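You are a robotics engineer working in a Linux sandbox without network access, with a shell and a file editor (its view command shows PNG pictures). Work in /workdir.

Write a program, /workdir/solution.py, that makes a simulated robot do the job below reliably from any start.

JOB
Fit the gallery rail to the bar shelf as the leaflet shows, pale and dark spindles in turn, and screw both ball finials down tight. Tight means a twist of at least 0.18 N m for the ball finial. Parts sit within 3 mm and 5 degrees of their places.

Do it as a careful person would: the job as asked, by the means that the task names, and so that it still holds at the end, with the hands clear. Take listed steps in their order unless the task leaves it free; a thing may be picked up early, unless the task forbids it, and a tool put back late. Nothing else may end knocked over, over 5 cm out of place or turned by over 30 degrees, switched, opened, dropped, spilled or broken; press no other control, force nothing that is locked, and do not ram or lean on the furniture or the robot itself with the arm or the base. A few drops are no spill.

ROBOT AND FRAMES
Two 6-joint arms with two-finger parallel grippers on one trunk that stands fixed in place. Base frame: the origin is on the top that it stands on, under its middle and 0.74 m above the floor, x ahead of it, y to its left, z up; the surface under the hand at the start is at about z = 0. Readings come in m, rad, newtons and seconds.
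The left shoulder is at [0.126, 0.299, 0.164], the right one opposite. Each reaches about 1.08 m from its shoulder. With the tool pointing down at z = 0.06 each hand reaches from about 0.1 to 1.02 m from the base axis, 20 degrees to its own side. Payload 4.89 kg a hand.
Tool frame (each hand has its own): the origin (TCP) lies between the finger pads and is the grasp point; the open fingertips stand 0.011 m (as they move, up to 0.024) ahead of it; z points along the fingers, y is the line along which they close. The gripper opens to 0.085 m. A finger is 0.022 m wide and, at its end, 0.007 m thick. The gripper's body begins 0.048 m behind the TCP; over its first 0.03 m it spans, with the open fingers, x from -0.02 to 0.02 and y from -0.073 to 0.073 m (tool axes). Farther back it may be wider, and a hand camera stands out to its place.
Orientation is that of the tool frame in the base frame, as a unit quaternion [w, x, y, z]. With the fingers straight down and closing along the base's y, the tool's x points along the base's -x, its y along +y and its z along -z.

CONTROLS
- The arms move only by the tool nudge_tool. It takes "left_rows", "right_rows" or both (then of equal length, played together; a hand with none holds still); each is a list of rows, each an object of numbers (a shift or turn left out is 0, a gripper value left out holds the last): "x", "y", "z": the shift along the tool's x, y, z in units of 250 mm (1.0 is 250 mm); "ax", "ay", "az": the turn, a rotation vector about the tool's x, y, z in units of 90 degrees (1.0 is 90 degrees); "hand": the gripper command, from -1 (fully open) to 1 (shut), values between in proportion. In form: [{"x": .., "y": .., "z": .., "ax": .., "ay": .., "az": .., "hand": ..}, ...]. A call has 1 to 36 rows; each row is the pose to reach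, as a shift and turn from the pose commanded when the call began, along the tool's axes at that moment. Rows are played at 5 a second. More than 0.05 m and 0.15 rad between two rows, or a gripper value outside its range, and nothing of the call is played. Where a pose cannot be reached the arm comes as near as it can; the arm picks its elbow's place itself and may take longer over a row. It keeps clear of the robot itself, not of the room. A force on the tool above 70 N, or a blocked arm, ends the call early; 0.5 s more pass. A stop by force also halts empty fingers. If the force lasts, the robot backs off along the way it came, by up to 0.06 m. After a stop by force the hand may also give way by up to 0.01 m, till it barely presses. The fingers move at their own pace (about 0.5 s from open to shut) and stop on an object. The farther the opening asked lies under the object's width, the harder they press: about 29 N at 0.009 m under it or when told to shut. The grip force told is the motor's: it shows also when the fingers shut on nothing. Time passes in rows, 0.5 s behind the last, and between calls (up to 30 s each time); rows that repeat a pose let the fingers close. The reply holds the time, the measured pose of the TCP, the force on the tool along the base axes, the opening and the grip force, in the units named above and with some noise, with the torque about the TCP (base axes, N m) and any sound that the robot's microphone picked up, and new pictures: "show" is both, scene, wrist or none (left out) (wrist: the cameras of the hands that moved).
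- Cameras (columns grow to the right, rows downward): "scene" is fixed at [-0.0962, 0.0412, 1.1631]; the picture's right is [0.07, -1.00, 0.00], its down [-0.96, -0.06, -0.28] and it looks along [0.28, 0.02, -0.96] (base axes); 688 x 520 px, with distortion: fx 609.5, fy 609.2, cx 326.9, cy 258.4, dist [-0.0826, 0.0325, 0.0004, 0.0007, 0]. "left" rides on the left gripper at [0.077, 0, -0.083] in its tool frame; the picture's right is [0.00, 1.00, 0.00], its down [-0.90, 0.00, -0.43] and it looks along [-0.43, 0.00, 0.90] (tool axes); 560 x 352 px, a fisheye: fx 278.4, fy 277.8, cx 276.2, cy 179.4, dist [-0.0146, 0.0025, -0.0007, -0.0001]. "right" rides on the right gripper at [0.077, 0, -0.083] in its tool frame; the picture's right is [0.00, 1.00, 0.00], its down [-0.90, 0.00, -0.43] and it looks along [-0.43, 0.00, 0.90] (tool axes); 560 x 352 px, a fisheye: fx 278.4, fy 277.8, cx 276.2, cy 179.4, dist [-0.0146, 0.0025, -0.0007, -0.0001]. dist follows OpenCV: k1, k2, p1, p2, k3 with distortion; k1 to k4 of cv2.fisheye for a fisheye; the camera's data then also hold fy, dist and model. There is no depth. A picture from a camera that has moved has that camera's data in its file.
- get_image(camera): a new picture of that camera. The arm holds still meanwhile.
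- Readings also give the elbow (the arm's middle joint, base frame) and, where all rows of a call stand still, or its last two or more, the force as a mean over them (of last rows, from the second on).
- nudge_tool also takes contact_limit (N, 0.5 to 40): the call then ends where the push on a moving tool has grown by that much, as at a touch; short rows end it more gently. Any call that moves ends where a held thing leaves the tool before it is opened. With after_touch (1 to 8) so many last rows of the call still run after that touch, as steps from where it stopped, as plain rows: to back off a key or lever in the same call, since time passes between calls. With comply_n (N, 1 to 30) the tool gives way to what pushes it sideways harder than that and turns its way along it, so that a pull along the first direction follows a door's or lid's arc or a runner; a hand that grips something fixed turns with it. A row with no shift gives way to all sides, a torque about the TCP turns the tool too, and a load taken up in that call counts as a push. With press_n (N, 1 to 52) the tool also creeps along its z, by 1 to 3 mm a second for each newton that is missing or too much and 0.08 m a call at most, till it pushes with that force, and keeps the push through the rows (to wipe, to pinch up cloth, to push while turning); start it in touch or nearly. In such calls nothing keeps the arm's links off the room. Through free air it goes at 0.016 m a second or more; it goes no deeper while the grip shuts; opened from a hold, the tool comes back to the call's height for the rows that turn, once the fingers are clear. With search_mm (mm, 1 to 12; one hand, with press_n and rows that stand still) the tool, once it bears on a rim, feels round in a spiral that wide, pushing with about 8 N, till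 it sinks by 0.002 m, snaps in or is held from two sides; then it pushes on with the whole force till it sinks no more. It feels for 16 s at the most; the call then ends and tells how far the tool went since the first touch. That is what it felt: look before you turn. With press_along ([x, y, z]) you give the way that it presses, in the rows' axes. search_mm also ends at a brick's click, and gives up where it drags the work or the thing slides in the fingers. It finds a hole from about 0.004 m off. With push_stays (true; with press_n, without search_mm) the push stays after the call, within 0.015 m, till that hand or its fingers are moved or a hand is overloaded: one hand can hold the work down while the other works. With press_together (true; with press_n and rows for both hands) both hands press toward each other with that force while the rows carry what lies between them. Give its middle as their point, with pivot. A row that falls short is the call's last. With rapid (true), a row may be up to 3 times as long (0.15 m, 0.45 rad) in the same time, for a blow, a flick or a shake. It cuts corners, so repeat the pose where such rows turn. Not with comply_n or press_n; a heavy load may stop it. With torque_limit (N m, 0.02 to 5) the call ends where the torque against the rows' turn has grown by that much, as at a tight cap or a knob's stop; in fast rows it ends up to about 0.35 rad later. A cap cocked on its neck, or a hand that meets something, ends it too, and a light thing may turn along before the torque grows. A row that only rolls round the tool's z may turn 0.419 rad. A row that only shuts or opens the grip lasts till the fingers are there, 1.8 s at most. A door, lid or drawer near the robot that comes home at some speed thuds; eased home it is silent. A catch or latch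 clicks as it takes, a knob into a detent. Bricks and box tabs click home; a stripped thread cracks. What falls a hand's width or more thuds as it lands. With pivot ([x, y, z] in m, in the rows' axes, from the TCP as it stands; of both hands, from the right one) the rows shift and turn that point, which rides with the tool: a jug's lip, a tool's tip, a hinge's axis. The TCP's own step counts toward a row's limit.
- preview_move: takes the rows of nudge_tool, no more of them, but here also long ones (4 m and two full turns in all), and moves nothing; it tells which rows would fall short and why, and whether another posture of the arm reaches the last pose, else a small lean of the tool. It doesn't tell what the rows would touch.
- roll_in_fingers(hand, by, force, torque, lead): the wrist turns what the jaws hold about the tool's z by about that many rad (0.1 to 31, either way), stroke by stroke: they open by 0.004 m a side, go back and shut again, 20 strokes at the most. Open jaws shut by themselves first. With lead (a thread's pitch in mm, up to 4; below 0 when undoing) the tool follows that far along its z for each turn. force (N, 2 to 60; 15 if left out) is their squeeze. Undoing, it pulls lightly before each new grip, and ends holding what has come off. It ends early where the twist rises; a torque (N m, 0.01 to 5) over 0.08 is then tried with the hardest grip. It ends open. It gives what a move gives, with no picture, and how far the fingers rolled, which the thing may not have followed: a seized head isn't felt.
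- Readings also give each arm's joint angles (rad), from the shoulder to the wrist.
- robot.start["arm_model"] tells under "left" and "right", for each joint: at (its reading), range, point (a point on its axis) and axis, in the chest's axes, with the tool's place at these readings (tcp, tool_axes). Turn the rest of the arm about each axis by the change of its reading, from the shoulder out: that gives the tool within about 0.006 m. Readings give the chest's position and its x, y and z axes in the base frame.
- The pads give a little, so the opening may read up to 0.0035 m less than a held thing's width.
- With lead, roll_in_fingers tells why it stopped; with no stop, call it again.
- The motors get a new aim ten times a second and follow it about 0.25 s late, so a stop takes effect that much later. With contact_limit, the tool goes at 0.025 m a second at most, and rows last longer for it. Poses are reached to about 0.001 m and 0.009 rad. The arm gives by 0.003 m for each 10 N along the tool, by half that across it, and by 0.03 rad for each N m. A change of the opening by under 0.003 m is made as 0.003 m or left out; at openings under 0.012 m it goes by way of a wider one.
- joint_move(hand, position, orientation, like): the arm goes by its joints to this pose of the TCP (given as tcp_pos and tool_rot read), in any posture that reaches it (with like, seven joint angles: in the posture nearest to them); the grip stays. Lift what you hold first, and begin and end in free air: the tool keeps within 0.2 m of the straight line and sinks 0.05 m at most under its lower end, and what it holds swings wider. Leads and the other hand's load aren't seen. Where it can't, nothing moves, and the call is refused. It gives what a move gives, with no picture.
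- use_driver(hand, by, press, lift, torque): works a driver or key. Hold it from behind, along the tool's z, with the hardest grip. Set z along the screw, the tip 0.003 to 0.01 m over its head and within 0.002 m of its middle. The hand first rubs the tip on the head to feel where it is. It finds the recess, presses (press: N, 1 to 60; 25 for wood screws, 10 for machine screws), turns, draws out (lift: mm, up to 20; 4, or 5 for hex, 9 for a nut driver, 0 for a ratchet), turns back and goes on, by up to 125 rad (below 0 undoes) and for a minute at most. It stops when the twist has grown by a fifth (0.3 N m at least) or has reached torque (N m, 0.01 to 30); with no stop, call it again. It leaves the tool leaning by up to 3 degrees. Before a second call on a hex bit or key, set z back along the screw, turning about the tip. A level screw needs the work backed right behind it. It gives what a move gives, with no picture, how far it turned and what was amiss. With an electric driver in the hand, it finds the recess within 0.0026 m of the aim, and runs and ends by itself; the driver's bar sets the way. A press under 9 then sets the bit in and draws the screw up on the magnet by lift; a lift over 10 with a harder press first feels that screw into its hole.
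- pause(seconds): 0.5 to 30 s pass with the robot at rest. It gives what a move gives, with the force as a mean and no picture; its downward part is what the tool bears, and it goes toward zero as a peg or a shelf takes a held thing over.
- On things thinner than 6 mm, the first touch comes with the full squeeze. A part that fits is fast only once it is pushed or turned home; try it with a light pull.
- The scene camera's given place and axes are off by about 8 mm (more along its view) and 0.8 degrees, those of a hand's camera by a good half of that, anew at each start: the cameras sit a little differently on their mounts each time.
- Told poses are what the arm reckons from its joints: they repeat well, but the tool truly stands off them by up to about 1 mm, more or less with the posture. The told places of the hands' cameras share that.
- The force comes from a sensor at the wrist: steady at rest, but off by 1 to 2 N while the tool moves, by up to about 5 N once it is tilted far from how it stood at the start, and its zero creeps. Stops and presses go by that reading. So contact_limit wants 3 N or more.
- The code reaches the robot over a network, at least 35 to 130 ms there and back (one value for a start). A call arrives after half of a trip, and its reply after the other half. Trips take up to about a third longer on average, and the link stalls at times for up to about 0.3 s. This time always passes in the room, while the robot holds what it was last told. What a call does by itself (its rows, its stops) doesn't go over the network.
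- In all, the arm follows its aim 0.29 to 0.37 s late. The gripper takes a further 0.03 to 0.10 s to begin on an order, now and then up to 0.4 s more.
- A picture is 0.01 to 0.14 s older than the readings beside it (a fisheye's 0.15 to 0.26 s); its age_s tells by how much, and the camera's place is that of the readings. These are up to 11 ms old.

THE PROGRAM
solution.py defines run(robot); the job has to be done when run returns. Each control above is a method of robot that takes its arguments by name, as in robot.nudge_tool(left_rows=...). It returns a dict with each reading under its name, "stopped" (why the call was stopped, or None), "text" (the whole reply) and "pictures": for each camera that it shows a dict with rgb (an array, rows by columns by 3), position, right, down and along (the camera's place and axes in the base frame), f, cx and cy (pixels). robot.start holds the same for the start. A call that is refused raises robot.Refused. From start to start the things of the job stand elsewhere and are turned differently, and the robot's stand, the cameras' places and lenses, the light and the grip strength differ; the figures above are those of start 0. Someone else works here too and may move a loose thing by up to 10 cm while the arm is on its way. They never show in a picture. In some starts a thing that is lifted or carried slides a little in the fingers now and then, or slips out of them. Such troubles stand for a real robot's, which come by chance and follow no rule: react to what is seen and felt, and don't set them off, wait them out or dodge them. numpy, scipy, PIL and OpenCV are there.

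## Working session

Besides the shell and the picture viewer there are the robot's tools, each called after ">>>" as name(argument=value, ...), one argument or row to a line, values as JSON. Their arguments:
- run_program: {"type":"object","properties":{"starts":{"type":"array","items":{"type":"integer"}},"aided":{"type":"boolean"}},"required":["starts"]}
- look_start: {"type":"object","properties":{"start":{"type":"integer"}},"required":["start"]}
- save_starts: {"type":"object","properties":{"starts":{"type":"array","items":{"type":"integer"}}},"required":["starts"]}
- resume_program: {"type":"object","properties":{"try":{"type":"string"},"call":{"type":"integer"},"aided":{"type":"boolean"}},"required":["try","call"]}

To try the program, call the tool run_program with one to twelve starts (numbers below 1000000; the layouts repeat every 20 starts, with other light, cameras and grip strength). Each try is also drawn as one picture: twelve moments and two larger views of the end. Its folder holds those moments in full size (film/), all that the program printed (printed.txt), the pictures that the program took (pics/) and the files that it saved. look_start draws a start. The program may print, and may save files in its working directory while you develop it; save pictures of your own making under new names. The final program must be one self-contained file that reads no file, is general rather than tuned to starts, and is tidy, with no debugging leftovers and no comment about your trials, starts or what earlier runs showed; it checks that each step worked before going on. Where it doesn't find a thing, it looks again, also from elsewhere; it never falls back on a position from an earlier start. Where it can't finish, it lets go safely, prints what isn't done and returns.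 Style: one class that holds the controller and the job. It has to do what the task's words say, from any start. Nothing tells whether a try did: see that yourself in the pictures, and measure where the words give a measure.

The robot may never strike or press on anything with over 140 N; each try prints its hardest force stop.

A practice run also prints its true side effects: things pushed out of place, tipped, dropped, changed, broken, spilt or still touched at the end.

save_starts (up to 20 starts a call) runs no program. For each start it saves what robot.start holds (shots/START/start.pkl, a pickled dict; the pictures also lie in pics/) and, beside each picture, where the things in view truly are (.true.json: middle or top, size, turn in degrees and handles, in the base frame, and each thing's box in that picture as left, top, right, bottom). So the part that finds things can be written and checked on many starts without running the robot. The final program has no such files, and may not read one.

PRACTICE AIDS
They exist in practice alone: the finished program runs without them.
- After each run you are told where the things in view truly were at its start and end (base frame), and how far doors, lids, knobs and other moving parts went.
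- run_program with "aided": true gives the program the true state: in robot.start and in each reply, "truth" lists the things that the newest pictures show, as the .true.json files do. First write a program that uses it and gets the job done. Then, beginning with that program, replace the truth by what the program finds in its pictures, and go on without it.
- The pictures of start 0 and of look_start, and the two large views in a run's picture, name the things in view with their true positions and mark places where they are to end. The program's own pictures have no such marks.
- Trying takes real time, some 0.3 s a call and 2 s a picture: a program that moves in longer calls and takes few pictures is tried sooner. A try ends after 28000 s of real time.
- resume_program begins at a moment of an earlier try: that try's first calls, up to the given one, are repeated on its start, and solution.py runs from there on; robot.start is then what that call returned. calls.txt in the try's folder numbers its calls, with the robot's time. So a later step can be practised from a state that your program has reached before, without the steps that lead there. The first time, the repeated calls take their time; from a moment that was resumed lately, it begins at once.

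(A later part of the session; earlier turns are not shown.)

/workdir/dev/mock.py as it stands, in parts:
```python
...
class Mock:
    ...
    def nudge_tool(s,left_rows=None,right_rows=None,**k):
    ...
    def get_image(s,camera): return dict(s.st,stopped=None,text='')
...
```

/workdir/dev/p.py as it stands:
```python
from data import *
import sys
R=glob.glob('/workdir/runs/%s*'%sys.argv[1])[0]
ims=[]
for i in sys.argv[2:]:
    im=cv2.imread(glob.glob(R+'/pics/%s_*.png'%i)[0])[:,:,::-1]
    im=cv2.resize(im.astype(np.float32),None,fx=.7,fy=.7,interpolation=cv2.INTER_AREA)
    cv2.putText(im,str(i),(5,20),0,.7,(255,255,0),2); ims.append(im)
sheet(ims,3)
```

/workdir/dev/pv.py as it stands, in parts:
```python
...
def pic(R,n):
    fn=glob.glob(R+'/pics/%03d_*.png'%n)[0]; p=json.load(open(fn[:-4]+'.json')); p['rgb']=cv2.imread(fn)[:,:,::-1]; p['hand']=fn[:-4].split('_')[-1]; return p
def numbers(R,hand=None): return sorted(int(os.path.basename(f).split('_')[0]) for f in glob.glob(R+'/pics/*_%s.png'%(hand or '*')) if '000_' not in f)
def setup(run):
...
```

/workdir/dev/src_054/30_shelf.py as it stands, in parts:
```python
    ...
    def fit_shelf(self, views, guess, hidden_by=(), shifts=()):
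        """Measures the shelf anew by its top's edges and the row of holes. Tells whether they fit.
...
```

View /workdir/runs/054_start909/film.png

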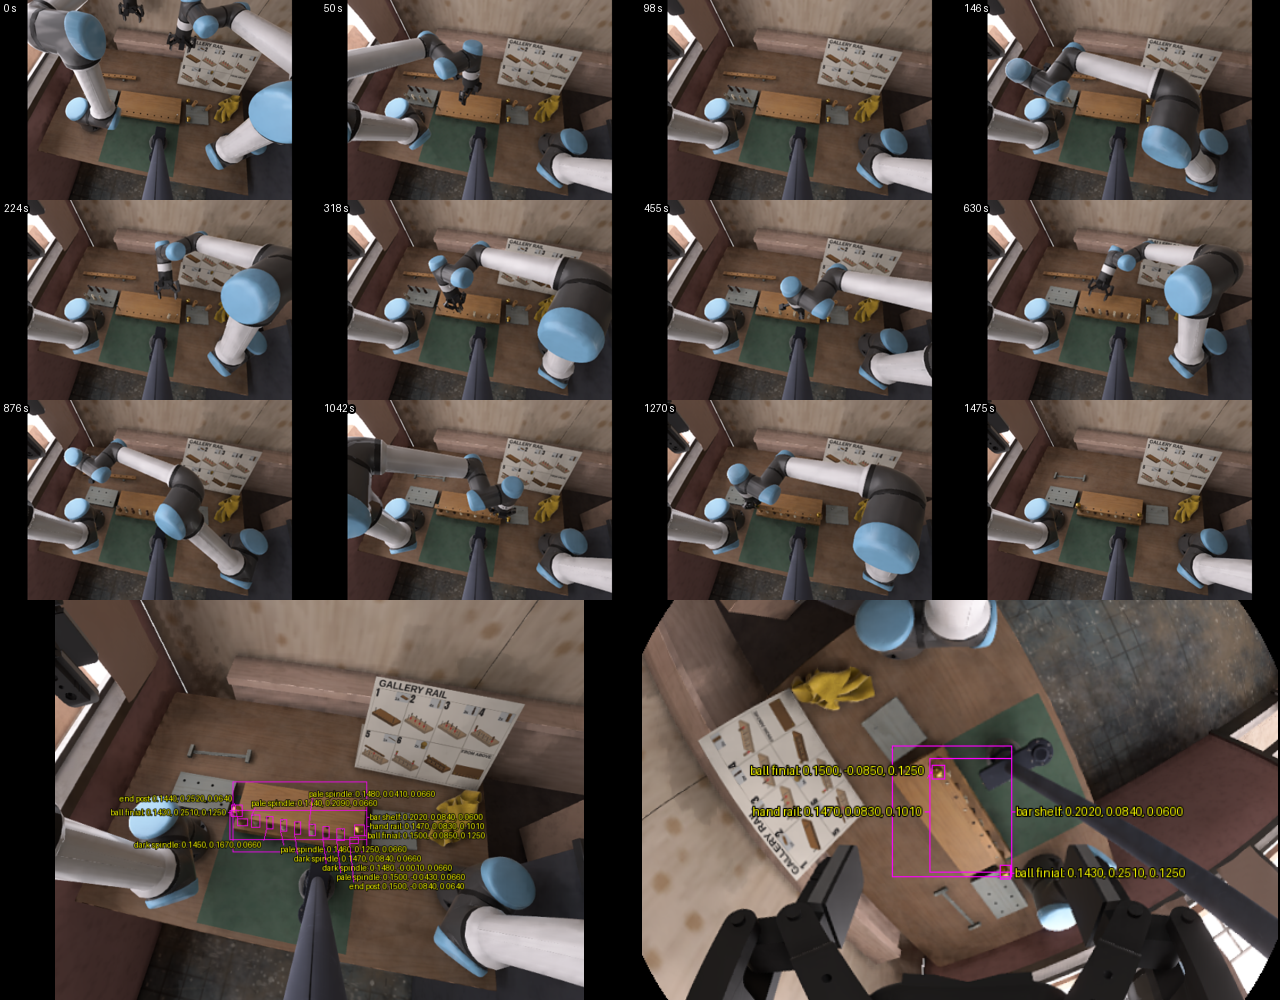

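```bash
cd /workdir/dev && python p.py 054_start917 524 526 528 530 535 542 544 556 | tail -1; cd ..; awk '{printf "%s:%s:%s ", $1,$2,substr($4,1,1)}' runs/054_start909/calls.txt | fold -w 220; echo; cat dev/probe.py
```

```text
1:3.1:n 2:6.2:n 3:14.1:n 4:16.2:n 5:23.5:n 6:23.6:g 7:26.6:n 8:26.7:g 9:34.2:n 10:34.3:g 11:42.2:n 12:50.1:n 13:56.0:n 14:56.1:g 15:63.6:n 16:63.7:g 17:70.1:n 18:70.2:g 19:72.2:n 20:72.2:g 21:74.6:n 22:74.7:g 23:82.7:n 2
4:89.2:n 25:89.3:g 26:97.6:n 27:104.7:n 28:104.8:g 29:107.9:n 30:108.0:g 31:112.5:n 32:112.6:g 33:120.6:n 34:124.1:n 35:124.2:g 36:128.8:n 37:128.9:g 38:133.8:n 39:133.9:g 40:136.7:n 41:136.8:g 42:139.3:n 43:139.4:g 44:1
41.5:n 45:141.6:g 46:145.9:n 47:146.0:g 48:148.2:n 49:148.2:g 50:155.8:n 51:155.9:g 52:160.7:n 53:160.8:g 54:168.2:n 55:168.3:g 56:173.4:n 57:173.5:g 58:181.6:n 59:182.7:n 60:182.8:g 61:186.1:n 62:187.2:n 63:188.9:n 64:1
96.8:n 65:202.9:n 66:203.0:g 67:204.4:n 68:205.5:n 69:206.6:n 70:210.0:n 71:211.3:n 72:213.2:n 73:215.7:n 74:216.8:n 75:218.5:n 76:223.7:n 77:223.8:g 78:228.3:n 79:228.4:g 80:236.5:n 81:237.4:n 82:237.4:g 83:245.1:n 84:2
45.2:g 85:253.3:n 86:261.2:n 87:262.7:n 88:262.8:g 89:266.2:n 90:267.3:n 91:269.0:n 92:274.3:n 93:274.4:g 94:275.7:n 95:279.2:n 96:280.5:n 97:282.4:n 98:284.9:n 99:286.0:n 100:287.7:n 101:291.4:n 102:291.5:g 103:296.2:n 
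104:296.3:g 105:300.7:n 106:300.8:g 107:303.3:n 108:303.4:g 109:306.1:n 110:306.1:g 111:309.3:n 112:310.4:n 113:312.1:n 114:318.1:n 115:318.2:g 116:319.5:n 117:320.7:n 118:324.1:n 119:325.4:n 120:326.4:n 121:328.4:n 122:
331.1:n 123:332.2:n 124:333.9:n 125:337.6:n 126:337.7:g 127:341.8:n 128:341.9:g 129:349.9:n 130:354.6:n 131:354.8:g 132:357.8:n 133:357.9:g 134:366.0:n 135:367.5:n 136:367.6:g 137:370.8:n 138:372.0:n 139:373.7:n 140:381.
7:n 141:383.8:n 142:383.9:g 143:385.2:n 144:386.3:n 145:389.5:n 146:390.8:n 147:392.7:n 148:395.2:n 149:396.8:n 150:398.4:n 151:401.6:n 152:401.6:g 153:404.8:n 154:404.9:g 155:412.9:n 156:417.0:n 157:417.1:g 158:423.3:n 
159:423.3:g 160:431.5:n 161:437.0:n 162:437.1:g 163:440.4:n 164:441.5:n 165:443.4:n 166:451.4:n 167:454.5:n 168:454.6:g 169:455.9:n 170:459.5:n 171:460.8:n 172:461.9:n 173:463.8:n 174:466.4:n 175:467.5:n 176:469.2:n 177:
474.7:n 178:474.8:g 179:480.9:n 180:481.0:g 181:488.8:n 182:488.8:g 183:492.2:n 184:492.2:g 185:500.4:n 186:507.9:n 187:508.0:g 188:511.4:n 189:512.5:n 190:514.2:n 191:520.0:n 192:520.1:g 193:521.4:n 194:522.5:n 195:525.
8:n 196:527.1:n 197:529.0:n 198:530.3:n 199:532.2:n 200:534.9:n 201:536.0:n 202:537.7:n 203:545.1:n 204:545.2:g 205:549.8:n 206:549.9:g 207:557.8:n 208:559.9:n 209:560.0:g 210:565.1:n 211:565.2:g 212:573.4:n 213:574.9:n 
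214:575.0:g 215:578.1:n 216:579.4:n 217:581.1:n 218:589.1:n 219:597.0:n 220:598.9:n 221:599.0:g 222:600.4:n 223:603.8:n 224:605.0:n 225:606.1:n 226:608.1:n 227:609.4:n 228:611.2:n 229:613.1:n 230:615.0:n 231:616.9:n 232:
618.8:n 233:620.4:n 234:622.1:n 235:628.3:n 236:628.4:g 237:630.4:n 238:630.5:g 239:635.6:n 240:635.7:g 241:643.0:n 242:643.0:g 243:651.2:n 244:652.5:n 245:660.4:n 246:661.9:n 247:662.0:g 248:667.2:n 249:667.3:g 250:675.
3:n 251:677.2:n 252:677.2:g 253:681.9:n 254:682.0:g 255:684.9:n 256:686.0:n 257:687.9:n 258:690.6:n 259:690.7:g 260:691.8:n 261:692.9:n 262:694.0:n 263:696.7:n 264:708.2:n 265:709.3:n 266:710.4:n 267:712.1:n 268:718.3:n 
269:718.4:g 270:721.2:n 271:721.3:g 272:729.2:n 273:730.3:n 274:730.4:g 275:738.4:n 276:739.9:n 277:740.0:g 278:742.5:n 279:742.6:g 280:748.9:n 281:749.0:g 282:756.6:n 283:756.7:g 284:763.1:n 285:769.0:n 286:769.1:g 287:
774.5:n 288:774.6:g 289:782.7:n 290:782.8:g 291:789.5:n 292:789.5:g 293:792.5:n 294:793.6:n 295:795.5:n 296:803.4:n 297:809.9:n 298:810.0:g 299:811.1:n 300:812.2:n 301:815.6:n 302:822.9:n 303:824.0:n 304:825.7:n 305:831.
1:n 306:831.2:g 307:835.2:n 308:835.3:g 309:841.3:n 310:841.4:g 311:844.6:n 312:844.7:g 313:847.1:n 314:847.2:g 315:853.4:n 316:853.5:g 317:861.3:n 318:861.4:g 319:866.2:n 320:866.3:g 321:874.3:n 322:876.4:n 323:876.5:g 
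324:881.4:n 325:881.5:g 326:884.2:n 327:884.3:g 328:887.2:n 329:888.3:n 330:890.0:n 331:894.8:n 332:894.9:g 333:896.3:n 334:897.4:n 335:898.5:n 336:901.3:n 337:904.8:n 338:904.9:g 339:907.1:n 340:907.2:g 341:925.6:n 342:
925.7:g 343:927.3:n 344:929.0:n 345:933.0:n 346:933.1:g 347:938.9:n 348:946.8:n 349:948.3:n 350:948.4:g 351:953.2:n 352:953.3:g 353:958.0:n 354:958.1:g 355:961.1:n 356:961.2:g 357:964.5:n 358:966.2:n 359:968.1:n 360:971.
9:n 361:971.9:g 362:973.1:n 363:974.2:n 364:977.1:n 365:984.9:n 366:986.0:n 367:987.7:n 368:992.7:n 369:992.8:g 370:995.9:n 371:996.0:g 372:997.1:n 373:999.8:n 374:1041.8:r 375:1092.5:r 376:1141.6:r 377:1154.2:r 378:1166
.0:r 379:1167.6:n 380:1172.0:n 381:1172.1:g 382:1176.8:n 383:1176.8:g 384:1182.7:n 385:1182.7:g 386:1190.8:n 387:1195.5:n 388:1195.6:g 389:1201.2:n 390:1201.3:g 391:1204.2:n 392:1205.5:n 393:1207.4:n 394:1214.8:n 395:121
7.9:n 396:1220.4:n 397:1221.5:n 398:1223.4:n 399:1229.7:n 400:1236.8:n 401:1236.9:g 402:1242.5:n 403:1242.6:g 404:1250.7:n 405:1252.0:n 406:1252.1:g 407:1255.5:n 408:1255.6:g 409:1258.9:n 410:1260.0:n 411:1261.9:n 412:12
66.0:n 413:1266.1:g 414:1267.3:n 415:1270.3:n 416:1275.9:n 417:1277.4:n 418:1279.1:n 419:1284.5:n 420:1284.5:g 421:1290.0:n 422:1290.1:g 423:1291.2:n 424:1294.0:n 425:1335.6:r 426:1385.7:r 427:1436.1:r 428:1448.2:r 429:1
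460.2:r 430:1461.8:n 431:1467.5:n 432:1467.6:g 433:1469.9:n 434:1474.8:n 
import numpy as np
def run(robot):
    s = robot.start
    for h in ('left', 'right'):
        if s[h + '_tcp_pos'][2] < 0.3: print(h, s[h + '_tcp_pos'], s[h + '_tool_rot'], s[h + '_contact_force'], s[h + '_gripper_width'], s.get('stopped'))
    print([l for l in s['text'].split('\n') if 'sound' in l or 'heard' in l])
    T = {}
    for c in ('scene', 'right'):
        for t in robot.get_image(camera=c).get('truth') or []:
            if 'pale' in t['name'] or 'shelf' in t['name']: T[tuple(t['centre'])] = (t['name'][:4], t['centre'], t.get('tilt'))
    print(*T.values())
```

View /workdir/v/a.png

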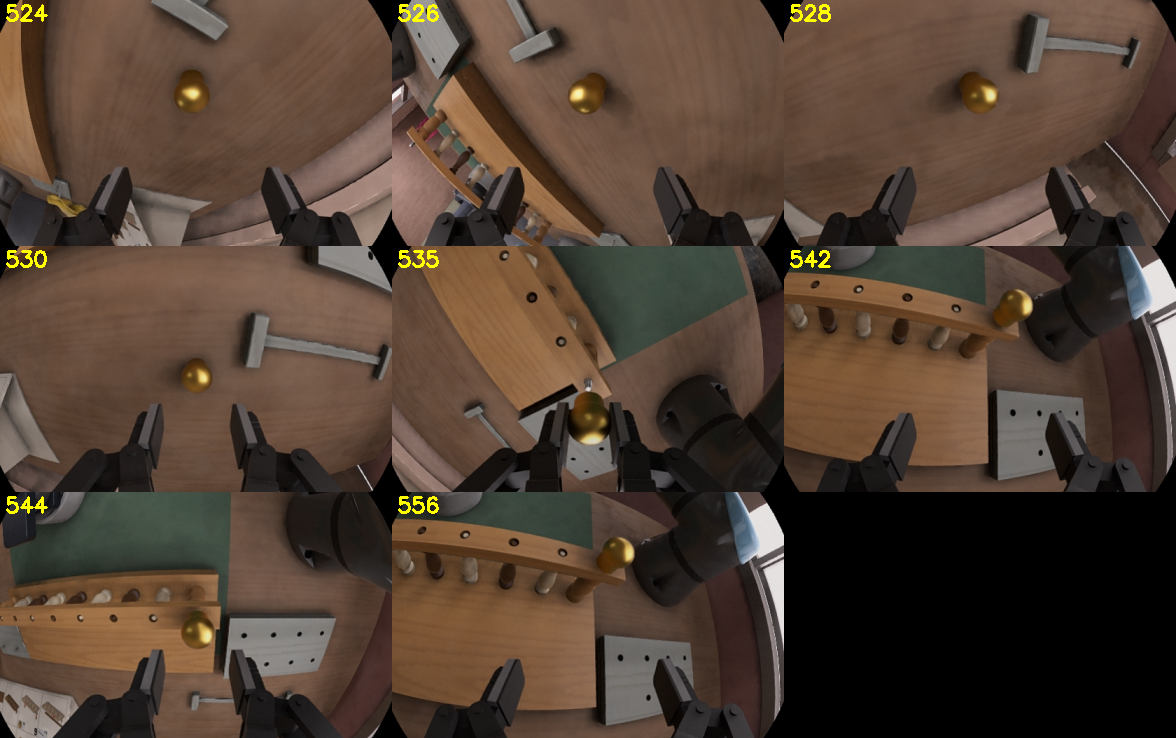

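```bash
cd /workdir && cat dev/pv.py; cat dev/t28.py | head -40; cat dev/mk.sh; cat src/20_class.py
```

```text
# views from the pics/ folder of any run (also tidy builds)
from rep import *
import json,os
def pic(R,n):
    fn=glob.glob(R+'/pics/%03d_*.png'%n)[0]; p=json.load(open(fn[:-4]+'.json')); p['rgb']=cv2.imread(fn)[:,:,::-1]; p['hand']=fn[:-4].split('_')[-1]; return p
def numbers(R,hand=None): return sorted(int(os.path.basename(f).split('_')[0]) for f in glob.glob(R+'/pics/*_%s.png'%(hand or '*')) if '000_' not in f)
def setup(run):
    R=glob.glob('/workdir/runs/%s*'%run)[0]
    f=P(R0(shots('045_start8')['start'])); f.T=[]; f.R=R; f.unseen=[]
    f.v=lambda n,o=.085:(lambda p:f.view_of(p['hand'],p,o))(pic(R,n))
    for hand in SIDE:
        V=[f.v(n) for n in numbers(R,hand)[:5]]; sh=f.spot_shelf(V[0]); f.calibrate(hand,V,sh); f.shelf=sh; f.shelf_level[hand]=sh.place[2]
    for s in f.seats: s.along*=np.sign(f.shelf.axes[1,0])
    return f
from pv import *
f=setup('046_start807')
for s in f.seats[:11]: s.filled=True
seat=f.seats[10]
for n,o in ((435,.085),(437,.085),(439,.043),(451,.085),(453,.085),(456,.043),(463,.043)):
    v=f.v(n,o); print(n,end=' '); f.fit_shelf([v],f.shelf); print('    match',round(f.match_at(seat,[v]),2),seat.proud)
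#!/bin/bash
# mk.sh experiment.py -> solution.py (dev build);  lib.py = importable copy
cd /workdir; cat src/[0-8]*.py > dev/lib.py; cat dev/lib.py dev/dbg.py $(for f in "$@"; do echo dev/$f; done) > solution.py

class GalleryRailFitter:
    """The controller and the job.

    One arm works at a time while the other is parked. Each part is found, measured from close by, brought to its seat
    by touch, and then checked in a picture; after a setback the program looks again and goes on from how things stand.
    """

    def __init__(self, robot):
        self.robot = robot
        self.state = dict(robot.start)
        self.random = np.random.default_rng(0)
        self.aim = {hand: self.pose(hand) for hand in SIDE}
        self.opening = dict.fromkeys(SIDE, FULL_OPENING)
        self.load = dict.fromkeys(SIDE)
        self.came_by = dict.fromkeys(SIDE, PARKED[None])
        self.shoulder, self.told_mount = {}, {}
        for hand in SIDE:
            self.shoulder[hand] = np.add(self.state['chest position'], self.state['arm_model'][hand]['point'][0])
            eye, axes = self.told_camera(self.state['pictures'][hand])
            place, tool = self.pose(hand)
            self.told_mount[hand] = (tool.T @ (eye - place), tool.T @ axes)
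        self.mount = dict(self.told_mount)
        self.wood, self.shelf, self.shelf_level = {}, None, {}
        self.seats = [Item(kind=kind, along=along, up=up, filled=False, done=False, proud=0, tries=0)
                      for kind, along, up in STEPS]
        self.loose, self.clutter, self.blocked = [], cKDTree(np.zeros((0, 3))), []
        self.hand, self.stretch, self.set_aside = 'left', 0, None
        self.set_up_room()

    # ------------------------------------------------------------ readings

    def call(self, control, **arguments):
        try:
            reply = getattr(self.robot, control)(**arguments)
        except self.robot.Refused as refusal:
            raise Setback(f'{control} was refused: {refusal}') from refusal
        self.state.update(reply)
        return reply

    def pose(self, hand):
        w, x, y, z = self.state[hand + '_tool_rot']
        return np.array(self.state[hand + '_tcp_pos']), Rotation.from_quat([x, y, z, w]).as_matrix()

    def joints(self, hand):
        return np.delete(self.state[hand + '_joint angles'], 2)

    def force(self, hand):
        return np.array(self.state[hand + '_contact_force'])

    def width(self, hand):
        return self.state[hand + '_gripper_width']

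    # ------------------------------------------------------------ the arms' shape

    def chain(self, hand, joints):
        """Joint places, link directions and the tool's pose, for one posture or for rows of them."""
        s, q = SIDE[hand], np.asarray(joints)[..., None]
        ahead = np.cos(q[..., 0, :]) * X - s * np.sin(q[..., 0, :]) * Y
        inward = -s * np.cross(Z, ahead)
        upper, fore, drop = (np.sin(t) * ahead + np.cos(t) * Z for t in
                             (q[..., 1, :], q[..., 1, :] + q[..., 2, :], q[..., 1, :] + q[..., 2, :] - q[..., 3, :]))
        link = -s * np.cross(inward, drop)
        elbow = self.shoulder[hand] + UPPER_ARM * upper
        wrist = elbow + FOREARM * fore
        centre = wrist + WRIST_SHIFT * inward + WRIST_LINK * link
        z = inward * np.cos(q[..., 4, :]) - drop * np.sin(q[..., 4, :])
        x = s * np.cross(z, link) * np.sin(q[..., 5, :]) - link * np.cos(q[..., 5, :])
        return Item(inward=inward, link=link, elbow=elbow, wrist=wrist, centre=centre,
                    place=centre + TOOL_LENGTH * z, axes=np.stack([x, np.cross(z, x), z], -1))

    def postures(self, hand, places, axes):
        """The elbow-up joint angles for rows of tool poses, and which of these can be reached."""
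        s, z = SIDE[hand], axes[..., 2]
        d = places - TOOL_LENGTH * z - self.shoulder[hand]
        span = np.hypot(d[..., 0], d[..., 1])
        bearing = np.arctan2(d[..., 1], d[..., 0]) + s * np.arcsin(np.minimum(WRIST_SHIFT / span, 1))
        ahead = np.cos(bearing)[..., None] * X + np.sin(bearing)[..., None] * Y
        pitch = np.arctan2(-(z * ahead).sum(-1), -z[..., 2])
        link = np.cos(pitch)[..., None] * ahead - np.sin(pitch)[..., None] * Z
        out, up = ((d - WRIST_LINK * link) * ahead).sum(-1), (d - WRIST_LINK * link)[..., 2]
        cosine = np.clip((out ** 2 + up ** 2 - UPPER_ARM ** 2 - FOREARM ** 2) / (2 * UPPER_ARM * FOREARM), -1, 1)
        elbow = np.arccos(cosine)
        lift = np.arctan2(out, up) - np.arctan2(FOREARM * np.sin(elbow), UPPER_ARM + FOREARM * cosine)
        q = np.stack([-s * bearing, lift, elbow, lift + elbow - pitch, np.arccos(-s * np.cross(ahead, z)[..., 2]),
                      s * np.arctan2(-(link * axes[..., 1]).sum(-1), -(link * axes[..., 0]).sum(-1))], -1)
        return q, np.all((q > JOINT_LOW) & (q < JOINT_HIGH), -1) & (span > WRIST_SHIFT + 0.03)

    def arm_rods(self, hand, c):
        """The links as (start, end, radius): shoulder, upper arm, elbow, forearm and the wrist's three."""
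        top, i, z = self.shoulder[hand], c.inward, c.axes[..., 2]
        return [(top + 0.06 * i, top + 0.155 * i, 0.08), (top + 0.138 * i, c.elbow + 0.138 * i, 0.052),
                (c.elbow + 0.02 * i, c.elbow + 0.15 * i, 0.058), (c.elbow + 0.007 * i, c.wrist + 0.007 * i, 0.04),
                (c.wrist - 0.013 * i, c.wrist + 0.127 * i, 0.042),
                (c.centre - 0.12 * c.link, c.centre, 0.042), (c.centre - 0.02 * z, c.centre + 0.07 * z, 0.042)]

    def arm_solids(self, hand, posture):
        c = self.chain(hand, posture)
        camera = c.place + c.axes @ hand_balls(FULL_OPENING)[1][0, :3]
        return ([rod(*link) for link in self.arm_rods(hand, c)]
                + [rod(c.centre, c.place - 0.04 * c.axes[:, 2], 0.075), rod(c.centre, camera, 0.035)])

    # ------------------------------------------------------------ finding a way

    def set_up_room(self):
        """The bounds that the arms keep to, the robot's own parts, and room for what is not yet seen."""
        self.bounds = [box([1.17, 0, 0], np.eye(3), [1, 3, 3]), box([0, -1.07, 0], np.eye(3), [3, 1, 3]),
                       box([0, 1.11, 1.13], np.eye(3), [3, 1, 2]), box([0, 1.19, 0], np.eye(3), [3, 1, 3])]
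        self.bases = {hand: rod(top * [1, 1, 0], top, 0.068) for hand, top in self.shoulder.items()}
        self.mast_foot = [rod([0, 0, 0], [0, 0, 0.055], 0.053), box([-0.02, 0, 0.1], np.eye(3), [0.19, 0.06, 0.026])]
        self.mast = [rod([0, 0, 0.1], [-0.15, 0, 0.8], 0.03), rod([-0.15, -0.05, 0.85], [-0.15, 0.05, 0.85], 0.09)]
        self.stand = self.mast_foot + self.mast + list(self.bases.values())
        self.idle = {hand: self.arm_solids(hand, PARKED) for hand in SIDE}
        self.leaflet = box([0.59, -0.3, 0.135], np.eye(3), [0.42, 0.56, 0.27])
        self.unseen = [box([0.3, 0.1, 0.06], np.eye(3), [0.4, 1.0, 0.12])]

    def known(self, but=None):
        """The shelf, the parts fitted to it and the loose parts."""
        if self.shelf is None:
            return []
        fitted = [self.seated(seat) for seat in self.seats if seat.filled and seat is not but]
        return [self.shelf_body()] + fitted + [part for part in self.loose if part is not but]

    def obstacles(self, but=None):
        solids = [self.leaflet] + self.unseen + [solid_of(part) for part in self.known(but)]
        for along in (-STUD_AT, STUD_AT) if self.shelf else ():
            if getattr(but, 'along', None) != along:
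                top = self.on_shelf(self.shelf, along, 0, STUD_TOP - SHELF_TOP - STUD_RADIUS)
                solids.append(rod(top * [1, 1, 0], top, STUD_RADIUS))
        return solids

    def clearance(self, hand, postures, opening=None, but=None, moving=False):
        return self.rooms(hand, postures, opening, but, moving).min(1)

    def rooms(self, hand, postures, opening=None, but=None, moving=False):
        """For each posture, the room left beyond the safety margins: round the hand, and round the arm.

        On the move, the hand and its load keep wider of things, take nothing between the open fingers, and stay above
        all that may lie about on the bench.
        """
        c = self.chain(hand, np.atleast_2d(postures))
        opening = self.opening[hand] if opening is None else opening
        fingers, body = hand_balls(opening)
        local = np.vstack([fingers, body + [0, 0, 0, 0.003]])
        if moving:
            jaws = [(0, side * opening / 4, finger_reach(0) - 0.01, 0.011) for side in (-1, 0, 1)]
            local = np.vstack([local, balls_of(self.load[hand]) if self.load[hand] else jaws]) + [0, 0, 0, 0.008]
        links, counts = self.arm_rods(hand, c), (5, 9, 4, 11, 5, 4, 3)
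        points = np.concatenate([c.place[:, None] + local[:, :3] @ c.axes.transpose(0, 2, 1)]
                                + [np.linspace(a, b, count, axis=1) for (a, b, _), count in zip(links, counts)], 1)
        radii = np.append(local[:, 3], np.repeat([radius + 0.005 for _, _, radius in links], counts))
        bulges = np.append(np.zeros(len(local)), np.repeat(LINK_BULGES, counts))
        room = points[..., 2] - radii - bulges - 0.04 * moving
        room = np.minimum(room + 0.01 * (room > 0), AMPLE_ROOM)
        things = self.bounds + self.mast_foot + self.obstacles(but)
        own = self.mast + [self.bases[OTHER[hand]]] + self.idle[OTHER[hand]]
        # The robot keeps wide of itself: room from its own parts counts for less.
        for solids, wide, worth in ((things, radii + bulges, 1), (own, radii + 0.012, 0.3)):
            low, high = (points - wide[:, None]).min(1), (points + wide[:, None]).max(1)
            for solid in solids:
                size = np.abs(solid.axes) @ solid.half + solid.radius + AMPLE_ROOM / worth
                near = np.all((low < solid.centre + size) & (high > solid.centre - size), 1)
                if near.any():
                    gap = distance_to(solid, points[near]) - wide
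                    room[near] = np.minimum(room[near], np.minimum(gap, gap * worth))
        tool, tool_radii = points[:, len(fingers):len(local)], local[len(fingers):, 3]
        gaps = [room[:, :len(local)], distance_to(self.bases[hand], tool) - tool_radii - 0.015]
        for a, b, radius in links[:5]:
            along = (b - a)[:, None]
            t = np.clip(((tool - a[:, None]) * along).sum(-1) / (along ** 2).sum(-1), 0, 1)
            gaps.append(np.linalg.norm(tool - a[:, None] - t[..., None] * along, axis=-1) - tool_radii - radius - 0.017)
        return np.column_stack([np.hstack(gaps).min(1), room[:, len(local):].min(1)])

    def route(self, hand, start, goal):
        """A clear way between two postures, as a dense list of postures: straight if it can be, else by detours.

        A part is carried low and well within the bench where that is possible, so that it comes to no harm if it slips.
        """
        def leg(a, b):
            return np.linspace(a, b, int(np.abs((b - a) * JOINT_COST).max() / 0.04) + 2)

        def room(postures):
            return self.rooms(hand, postures, moving=True)

        def straying(postures):
            places = self.chain(hand, postures).place
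            return np.maximum(low - places, places - high).max(-1) * (self.load[hand] is not None)

        def clear(a, b):
            # A margin may be short at the two ends, as long as it grows on the way: the hand's has to do so soon.
            way = leg(a, b)
            gone = np.abs((way[:, None] - [start, goal]) * JOINT_COST).max(-1, keepdims=True)
            need = np.minimum(margins + np.maximum(margins * (-2, 0), 0.0125) * (gone - 0.12), 0).min(1)
            return all(np.all(room(way[::stride]) >= need[::stride]) for stride in (5, 1))

        def steps_from(posture, toward):
            """A few postures to go on to: straight up, low on the way, turned a little, or back as the arm came."""
            here, there = self.chain(hand, posture), self.chain(hand, toward)
            raised, reached = self.postures(hand, here.place + np.outer((0.05, 0.12), Z), np.array([here.axes] * 2))
            places = here.place + (there.place - here.place) * self.random.random((30, 1))
            places = np.column_stack([self.random.normal(places[:, :2], 0.06), self.random.uniform(0.13, 0.24, 30)])
            axes = self.chain(hand, posture + (toward - posture) * self.random.random((30, 1))).axes
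            between, within = self.postures(hand, places, axes)
            near = posture + self.random.normal(0, 0.45, (40, 6)) / JOINT_COST
            near = near[np.all((near > JOINT_LOW) & (near < JOINT_HIGH), 1)]
            near = near[self.chain(hand, near).place[:, 2] > min(here.place[2], 0.2)]
            for steps, most in ((raised[reached], 2), (between[within], 3), (near, 3),
                                (self.came_by[hand], 8 * (slack > 0))):
                steps = steps[straying(steps) <= slack]
                if len(steps):
                    yield from (step for step in steps[room(steps).min(1) > 0][:most] if clear(posture, step))

        def joined(first, last):
            way = first + last[::-1]
            length = np.abs(np.diff(way, axis=0) * JOINT_COST).max(1).sum()
            return Item(way=way, link=(first[-1], last[-1]), length=length, slack=0)

        margins, ends = room([start, goal]), self.chain(hand, np.array([start, goal])).place
        low, high = np.vstack([ends - 0.03, CARRY_WITHIN[0]]).min(0), np.vstack([ends + 0.03, CARRY_WITHIN[1]]).max(0)
        ways, plans = ([[start]], [[goal]]), [joined([start], [goal])]
        for slack in np.maximum(np.arange(-6, 34) * 0.012, 0):
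            for plan in sorted((plan for plan in plans if plan.slack <= slack), key=lambda plan: plan.length)[:12]:
                plan.slack = straying(leg(*plan.link)).max() - 0.02 if clear(*plan.link) else np.inf
                if plan.slack <= slack:
                    self.came_by[hand] = np.vstack([plan.way[-2::-1], self.came_by[hand]])[:8]
                    return np.vstack([leg(a, b) for a, b in zip(plan.way, plan.way[1:])])
            for side, toward in zip(ways, (goal, start)):
                way = side[self.random.integers(len(side))]
                fresh = [way + [step] for step in steps_from(way[-1], toward)]
                pairs = product(fresh, ways[1]) if side is ways[0] else product(ways[0], fresh)
                plans += [joined(first, last) for first, last in pairs]
                side += fresh
        return None

    def effort(self, hand, posture):
        return np.abs((posture - self.joints(hand)) * JOINT_COST).max(-1)

    # ------------------------------------------------------------ moving

    def play(self, hand, poses, opening=None, **options):
        """Plays tool poses as rows. Returns why the robot stopped, or None."""
        if opening is not None:
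            self.opening[hand] = opening
        for first in range(0, len(poses), 36):
            place, axes = self.aim[hand]
            rows = []
            for to_place, to_axes in poses[first:first + 36]:
                values = (*(axes.T @ (to_place - place) / 0.25), *(turn_of(axes.T @ to_axes) / (np.pi / 2)))
                rows.append(dict(zip(('x', 'y', 'z', 'ax', 'ay', 'az'), map(float, values))))
                if opening is not None:
                    rows[-1]['hand'] = float(1 - 2 * opening / FULL_OPENING)
            stopped = self.call('nudge_tool', **{hand + '_rows': rows}, **options)['stopped']
            self.aim[hand] = (to_place, to_axes)
            if stopped or 'press_n' in options or self.is_off(hand, to_place, to_axes):
                self.aim[hand] = self.pose(hand)
            if stopped:
                return stopped
        return None

    def is_off(self, hand, place, axes, shift=0.003, angle=0.02):
        at, tool = self.pose(hand)
        return np.linalg.norm(at - place) > shift or np.linalg.norm(turn_of(tool.T @ axes)) > angle

    def straight(self, hand, place, axes=None, step=0.03, start=None):
        """Poses on a straight line from the present aim."""
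        from_place, from_axes = start or self.aim[hand]
        spin = np.zeros(3) if axes is None else turn_of(from_axes.T @ axes)
        count = int(max(np.linalg.norm(place - from_place) / step, np.linalg.norm(spin) / 0.12)) + 1
        return [(from_place + (place - from_place) * t, from_axes @ turn(spin * t))
                for t in np.linspace(0, 1, count + 1)[1:]]

    def slide(self, hand, place, axes=None, step=0.03, **options):
        return self.play(hand, self.straight(hand, place, axes, step), **options)

    def shift(self, hand, shifts, **options):
        """Plays shifts, along the base's axes, from the pose that was last commanded."""
        place, axes = self.aim[hand]
        return self.play(hand, [(place + shift, axes) for shift in shifts], **options)

    def travel(self, hand, posture, settle=0, opening=None):
        """Goes to a posture by a clear way, with the other arm parked. Tells whether it got there."""
        if posture is not PARKED:
            self.park(OTHER[hand])
            self.hand = hand
        if opening is not None:
            self.opening[hand] = max(opening, self.opening[hand])
        way = self.route(hand, self.joints(hand), posture)
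        if way is None:
            return False
        c = self.chain(hand, way)
        # The joints lag unevenly, so the arm goes slowly wherever it passes near something.
        room = minimum_filter1d(self.clearance(hand, way, moving=True), 9)
        pace = np.interp(room, (0.004, AMPLE_ROOM), (0.35, 0.75 if self.load[hand] else 1))
        poses, last = [], 0
        for i in range(2, len(way)):
            stride = max(np.linalg.norm(c.place[i] - c.place[last]) / 0.042, np.abs(way[i] - way[last]).max() / 0.2,
                         np.linalg.norm(turn_of(c.axes[last].T @ c.axes[i])) / 0.135)
            if stride > pace[i] and last < i - 1:
                last = i - 1
                poses.append((c.place[last], c.axes[last]))
        poses += [(c.place[-1], c.axes[-1])] * (1 + settle)
        stopped = self.play(hand, poses, opening)
        if stopped:
            raise Setback(f'the {hand} arm was stopped on its way: {stopped}')
        return not self.is_off(hand, *poses[-1], 0.006, 0.04)

    def grip(self, hand, opening):
        self.play(hand, [self.aim[hand]], opening)

    def park(self, hand):
        tries = 0
        while np.abs(self.joints(hand) - PARKED).max() > 0.1:
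            if tries == 2:
                raise Setback(f'the {hand} arm could not be parked')
            self.travel(hand, PARKED)
            tries += 1

    def raise_arms(self):
        """Lifts both hands from wherever they start and draws each to its own side."""
        for hand in sorted(SIDE, key=lambda h: SIDE[h] * self.pose(h)[0][1], reverse=True):
            place, axes = self.pose(hand)
            above = np.array([place[0], min(place[1], 0.5), 0.4])
            self.play(hand, self.straight(hand, above)
                      + self.straight(hand, np.array([0.4, 0.27 * SIDE[hand], 0.45]), None, 0.04, (above, axes)))
        self.idle['left'] = self.arm_solids('left', self.joints('left'))
        self.park('right')
        self.idle['left'] = self.arm_solids('left', PARKED)

    # ------------------------------------------------------------ cameras

    @staticmethod
    def told_camera(picture):
        axes = np.column_stack([picture[name] for name in ('right', 'down', 'along')])
        return np.array(picture['position']), Rotation.from_matrix(axes).as_matrix()

    def shoot(self, hand):
        return self.view_of(hand, self.call('get_image', camera=hand)['pictures'][hand], self.width(hand))

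    def view_of(self, hand, picture, opening):
        """A picture with its camera's data, the tool's pose and the pixels that the fingers leave free."""
        eye, axes = self.told_camera(picture)
        tool = axes @ self.told_mount[hand][1].T
        view = Item(hand=hand, place=eye - tool @ self.told_mount[hand][0], tool=tool,
                    rgb=picture['rgb'].astype(np.float32), dist=np.array(picture['dist']),
                    focus=np.array([picture['f'], picture['fy']]), middle=np.array([picture['cx'], picture['cy']]))
        self.mount_view(view)
        free = np.zeros(view.rgb.shape[:2], np.uint8)
        cv2.circle(free, view.middle.astype(int), int(1.02 * view.focus[0]), 1, -1)
        fingers, body = hand_balls(opening)
        for ball in np.vstack([fingers, body[2:-3]]):
            centre = view.place + tool @ ball[:3]
            size = view.focus[0] * (ball[3] + 0.003) / np.linalg.norm(centre - view.eye)
            cv2.circle(free, project(view, centre).astype(int), int(size) + 1, 0, -1)
        view.free = free.astype(np.float32)
        if hand in self.wood:
            view.shares = materials(view.rgb, self.wood[hand])
        return view

    def mount_view(self, view, mount=None):
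        offset, axes = mount or self.mount[view.hand]
        view.eye, view.axes = view.place + view.tool @ offset, view.tool @ axes
        return view

    def viewpoints(self, hand, target, eyes, downs):
        """The eyes, of these, from which the camera can picture the target, and the postures that go with them."""
        offset, mount = self.mount[hand]
        eyes, downs = map(np.array, zip(*product(eyes, downs)))
        axes = frame(target - eyes, np.cross(downs, target - eyes)) @ turn(-0.17 * X) @ mount.T
        postures, good = self.postures(hand, eyes - axes @ offset, axes)
        # From behind the mast, the hand would hardly find its way back.
        good &= postures[:, 0] < 1.5
        good[good] = self.clearance(hand, postures[good], self.looking_opening(hand), moving=True) > 0.002
        return eyes[good], postures[good]

    def looking_opening(self, hand):
        return None if self.load[hand] else FULL_OPENING

    def picture_from(self, hand, postures):
        for posture in postures[:4]:
            if self.travel(hand, posture, 2, self.looking_opening(hand)):
                return [self.shoot(hand)]
        return []

    def look(self, hand, target, eye, downs):
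        """A list of one picture of the target, from this place or the nearest that the camera can get to."""
        eyes = [eye + up * Z + aside * heading(a) for up in (0, 0.04, 0.09) for aside, a in
                [(0, 0)] + list(product((0.04, 0.09), np.arange(4) * np.pi / 2))]
        eyes, postures = self.viewpoints(hand, target, eyes, downs)
        order = np.argsort(np.linalg.norm(eyes - eye, axis=1) + 0.01 * self.effort(hand, postures))
        return self.picture_from(hand, postures[order])

    def look_round(self, hand, target, distance, count, but=None):
        """Pictures of a target from directions well apart, in which nothing stands before it."""
        around = [heading(a * DEG) for a in range(0, 360, 30)]
        eyes = [target + distance * far * (np.cos(lean) * Z + np.sin(lean) * out)
                for far, lean in ((1, 0.35), (1, 0.7), (1.4, 0.6)) for out in around]
        solids = self.obstacles(but)[1:] + self.stand
        solids = [solid for solid in solids if distance_to(solid, target) > 0]
        eyes, postures = self.viewpoints(hand, target, eyes, around)
        lines = target + unit(eyes - target)[:, None] * np.arange(0.02, 0.1, 0.01)[:, None]
        gaps = np.min([distance_to(solid, lines).min(1) for solid in solids], 0)
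        merit = 40 * np.minimum(gaps, 0.014) - np.linalg.norm(eyes - target, axis=1) / distance * 0.6
        views = []
        for _ in range(count):
            apart = np.min([np.arccos(np.clip(unit(eyes - target) @ unit(view.eye - target), -1, 1)) for view in views]
                           + [1 - 0.3 * unit(eyes - target)[:, 2] ** 2 * (not views)], 0)
            views += self.picture_from(hand, postures[np.argsort(0.12 * self.effort(hand, postures) - apart - merit)])
        return views
```

```bash
cd /workdir && cat > dev/probe2.py <<'EOF'
def run(robot):
    s = robot.start
    for h in ('left', 'right'):
        if s[h + '_tcp_pos'][2] < 0.3: print(h, s[h + '_tcp_pos'], s[h + '_contact_force'], s[h + '_gripper_width'], s.get('stopped'))
EOF
cd dev && cat > t40.py <<'EOF'
from pv import *
import sys
f=setup(sys.argv[1])
f.note=lambda *a:None
last=None
for n in numbers(f.R)[10:]:
    v=f.v(n)
    if np.linalg.norm(v.place[:2]-f.shelf.place[:2])>.22 or v.place[2]>.25: continue
    p=pic(f.R,n)
    if n>int(sys.argv[2]):
        for s in f.seats[:10]: s.filled=True
    try: ok=f.fit_shelf([v],f.shelf)
    except Exception as e: ok=False
    if ok:
        cur=np.round(np.append(f.shelf.place[:2]*1000,np.degrees(np.arctan2(f.shelf.axes[1,0],f.shelf.axes[0,0]))),1)
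        if last is None or np.abs(cur-last).max()>1: print(n,v.hand,cur,np.round(v.place,3)); last=cur
EOF
python t40.py 054_start909 385 2>&1 | tail -30; ls ../runs/054_start909/pics | grep png | tail -2; cat ../runs/054_start909/pics/$(ls ../runs/054_start909/pics | grep json | tail -1)
```

```text
calibrated left 0.9889705882352942 [ 4.4123  3.0034 -4.7199  4.6173  1.1373 -1.3753 -5.4823  3.9141  0.3813  1.2678 -0.3397] [0.1495 0.0922 0.0344]
calibrated right 0.9943181818181818 [-1.2705 -2.5292 -9.6752  8.3488 -3.3859  2.8137 -0.9217 -2.5897  0.1445 -5.006   0.1216] [0.1494 0.0924 0.0341]
43 right [149.2  92.7 -88.2] [0.219 0.094 0.179]
391 right [146.9  88.6 -89.1] [0.146 0.089 0.121]
419 left [148.4  86.6 -88.6] [ 0.249 -0.05   0.13 ]
433 left [146.3  87.8 -89.1] [ 0.151 -0.023  0.173]
474 right [147.2  83.7 -89. ] [0.15  0.205 0.168]
488 right [146.   83.7 -88.9] [0.236 0.223 0.129]
476_right.png
488_right.png
{"position": [0.2369, 0.1748, 0.2305], "right": [0.0029, 0.8995, 0.4369], "down": [0.9517, 0.1317, -0.2774], "along": [-0.307, 0.4165, -0.8557], "f": 278.4, "cx": 276.2, "cy": 179.4, "fy": 277.8, "dist": [-0.0146, 0.0025, -0.0007, -0.0001], "model": "fisheye", "age_s": 0.161}
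```

```bash
cd /workdir && cp dev/probe2.py solution.py
```

```text
(no output)
```

>>> resume_program(
  try="054_start909",
  call=339,
)

```text
start 909: the program ran to its end; ended at 907 s after 0 calls; force stops 1, the hardest at 70 N; side effects: gr rail is still touched; picture: runs/055_start909/film.png
truly, at the start (base frame, m): bar shelf middle [0.205, 0.094, 0.06], turned -88.0 degrees; pale spindle middle [0.19, 0.49, 0.053], turned -90.0 degrees; dark spindle middle [0.25, 0.44, 0.053], turned -90.0 degrees; pale spindle middle [0.19, 0.39, 0.053], turned -90.0 degrees; dark spindle middle [0.25, 0.39, 0.053], turned -90.0 degrees; pale spindle middle [0.19, 0.34, 0.053], turned -90.0 degrees; end post middle [0.27, -0.18, 0.039], turned 9.0 degrees; end post middle [0.259, -0.267, 0.039], turned -94.0 degrees; hand rail middle [0.381, 0.412, 0.021], turned -86.0 degrees; ball finial middle [0.171, -0.155, 0.022], turned 130.0 degrees; ball finial middle [0.293, -0.143, 0.017], turned -11.0 degrees; gallery rail leaflet middle [0.503, -0.275, 0.133], turned -92.0 degrees; rail rest middle [0.381, 0.412, 0.007], turned -86.0 degrees; peg board middle [0.215, -0.209, 0.012], turned -86.0 degrees
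truly, at the end (base frame, m): bar shelf middle [0.204, 0.094, 0.06], turned -88.0 degrees; pale spindle middle [0.146, 0.218, 0.066], turned -87.0 degrees; dark spindle middle [0.147, 0.176, 0.066], turned 59.0 degrees; pale spindle middle [0.148, 0.134, 0.066], turned -32.0 degrees; pale spindle middle [0.151, 0.05, 0.066], turned -13.0 degrees; dark spindle middle [0.152, 0.008, 0.066], turned 100.0 degrees; pale spindle middle [0.153, -0.034, 0.066], turned 11.0 degrees; end post middle [0.154, -0.076, 0.064], turned 39.0 degrees; end post middle [0.145, 0.26, 0.064], turned 147.0 degrees; hand rail middle [0.15, 0.093, 0.109], turned -88.0 degrees; ball finial middle [0.171, -0.155, 0.022], turned 130.0 degrees; ball finial middle [0.293, -0.143, 0.017], turned -11.0 degrees; peg board middle [0.215, -0.209, 0.012], turned -86.0 degrees; spindle block middle [0.22, 0.415, 0.011], turned -90.0 degrees; rail rest middle [0.381, 0.412, 0.007], turned -86.0 degrees
right [0.1498, 0.0929, 0.1293] [-0.1, -0.4, -0.6] 0.0241 stopped in row 5 (right hand): the force on the tool passed its limit at 70 N (the readings are from after the stop); the commanded pose is now the measured one
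```

```bash
cd /workdir && cat > solution.py <<'EOF'
import numpy as np
from scipy.spatial.transform import Rotation
def run(robot):
    def show(s):
        print(s['time_s'], s['right_tcp_pos'], s['right_contact_force'], s['right_moment'], s['right_gripper_width'], s.get('stopped'))
        print('   ', [l[:220] for l in s['text'].split('\n') if not l.startswith(('left','right','time','chest'))])
    s = robot.start; show(s)
    for k in range(3):
        w, x, y, z = s['right_tool_rot']
        down = Rotation.from_quat([x, y, z, w]).as_matrix().T @ [0, 0, -1.]
        s = robot.nudge_tool(right_rows=[{}] * 5, press_n=10, search_mm=2, press_along=list(map(float, down)))
        show(s)
        robot.get_image(camera='right')
EOF
```

```text
(no output)
```

>>> resume_program(
  try="054_start909",
  call=336,
)

```text
start 909: the program ran to its end; ended at 914 s after 6 calls; force stops 0; side effects: gr rail is still touched; picture: runs/056_start909/film.png
truly, at the start (base frame, m): bar shelf middle [0.205, 0.094, 0.06], turned -88.0 degrees; pale spindle middle [0.19, 0.49, 0.053], turned -90.0 degrees; dark spindle middle [0.25, 0.44, 0.053], turned -90.0 degrees; pale spindle middle [0.19, 0.39, 0.053], turned -90.0 degrees; dark spindle middle [0.25, 0.39, 0.053], turned -90.0 degrees; pale spindle middle [0.19, 0.34, 0.053], turned -90.0 degrees; end post middle [0.27, -0.18, 0.039], turned 9.0 degrees; end post middle [0.259, -0.267, 0.039], turned -94.0 degrees; hand rail middle [0.381, 0.412, 0.021], turned -86.0 degrees; ball finial middle [0.171, -0.155, 0.022], turned 130.0 degrees; ball finial middle [0.293, -0.143, 0.017], turned -11.0 degrees; gallery rail leaflet middle [0.503, -0.275, 0.133], turned -92.0 degrees; rail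 rest middle [0.381, 0.412, 0.007], turned -86.0 degrees; peg board middle [0.215, -0.209, 0.012], turned -86.0 degrees
truly, at the end (base frame, m): bar shelf middle [0.204, 0.095, 0.06], turned -89.0 degrees; pale spindle middle [0.146, 0.219, 0.066], turned -87.0 degrees; dark spindle middle [0.147, 0.178, 0.066], turned 60.0 degrees; pale spindle middle [0.148, 0.136, 0.066], turned -30.0 degrees; dark spindle middle [0.149, 0.093, 0.066], turned -120.0 degrees; pale spindle middle [0.15, 0.051, 0.066], turned -15.0 degrees; dark spindle middle [0.151, 0.009, 0.066], turned 106.0 degrees; pale spindle middle [0.152, -0.032, 0.066], turned 90.0 degrees; end post middle [0.153, -0.075, 0.064], turned 38.0 degrees; end post middle [0.144, 0.262, 0.064], turned 147.0 degrees; hand rail middle [0.148, 0.094, 0.101], turned -89.0 degrees; ball finial middle [0.171, -0.155, 0.022], turned 130.0 degrees; ball finial middle [0.293, -0.143, 0.017], turned -11.0 degrees; peg board middle [0.215, -0.209, 0.012], turned -86.0 degrees; spindle block middle [0.22, 0.415, 0.011], turned -90.0 degrees; rail rest middle [0.381, 0.412, 0.007], turned -86.0 degrees
901.3 [0.1491, 0.0935, 0.1481] [-0.2, -1.6, 1.3] [-0.07, -0.09, 0.11] 0.0241 stopped in row 11 (right hand): the force on the tool changed by as much as was asked; the commanded pose now lies on the row's line, as far along as the tool got
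    ['head pan, tilt: [0.178, 1.152]', "stopped in row 11 (right hand): the force on the tool changed by as much as was asked; the commanded pose now lies on the row's line, as far along as the tool got"]
904.8 [0.1496, 0.0933, 0.1309] [-0.5, -0.3, 1.1] [0.03, -0.09, -0.01] 0.0241 stopped in row 5 (right hand): it sank and bears again, or is held from two sides; the commanded pose is now the measured one
    ['the right tool went since the first touch: [0.0004, -0.0005, -0.0171]', 'head pan, tilt: [0.178, 1.152]', 'stopped in row 5 (right hand): it sank and bears again, or is held from two sides; the commanded pose is now the measured one']
908.7 [0.1506, 0.0918, 0.1237] [-0.5, -0.4, 1.0] [0.06, -0.1, 0.03] 0.0241 stopped in row 5 (right hand): it sank and bears again, or is held from two sides; the commanded pose is now the measured one
    ['the right tool went since the first touch: [0.0008, -0.0013, -0.0073]', 'head pan, tilt: [0.178, 1.152]', 'stopped in row 5 (right hand): it sank and bears again, or is held from two sides; the commanded pose is now the measured one']
914.4 [0.1483, 0.0935, 0.1235] [0.1, -0.6, 1.4] [0.03, -0.02, -0.04] 0.0241 stopped in row 5 (right hand): it sank and bears again, or is held from two sides; the commanded pose is now the measured one
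    ['the right tool went since the first touch: [-0.0022, 0.0013, -0.0001]', 'head pan, tilt: [0.178, 1.152]', 'stopped in row 5 (right hand): it sank and bears again, or is held from two sides; the commanded pose is now the measured one']
```

```bash
cd /workdir && cp runs/054_start900/solution.py solution.py && md5sum solution.py
```

```text
09fa77313b8ef7503a9d86557bd0a4da  solution.py
```

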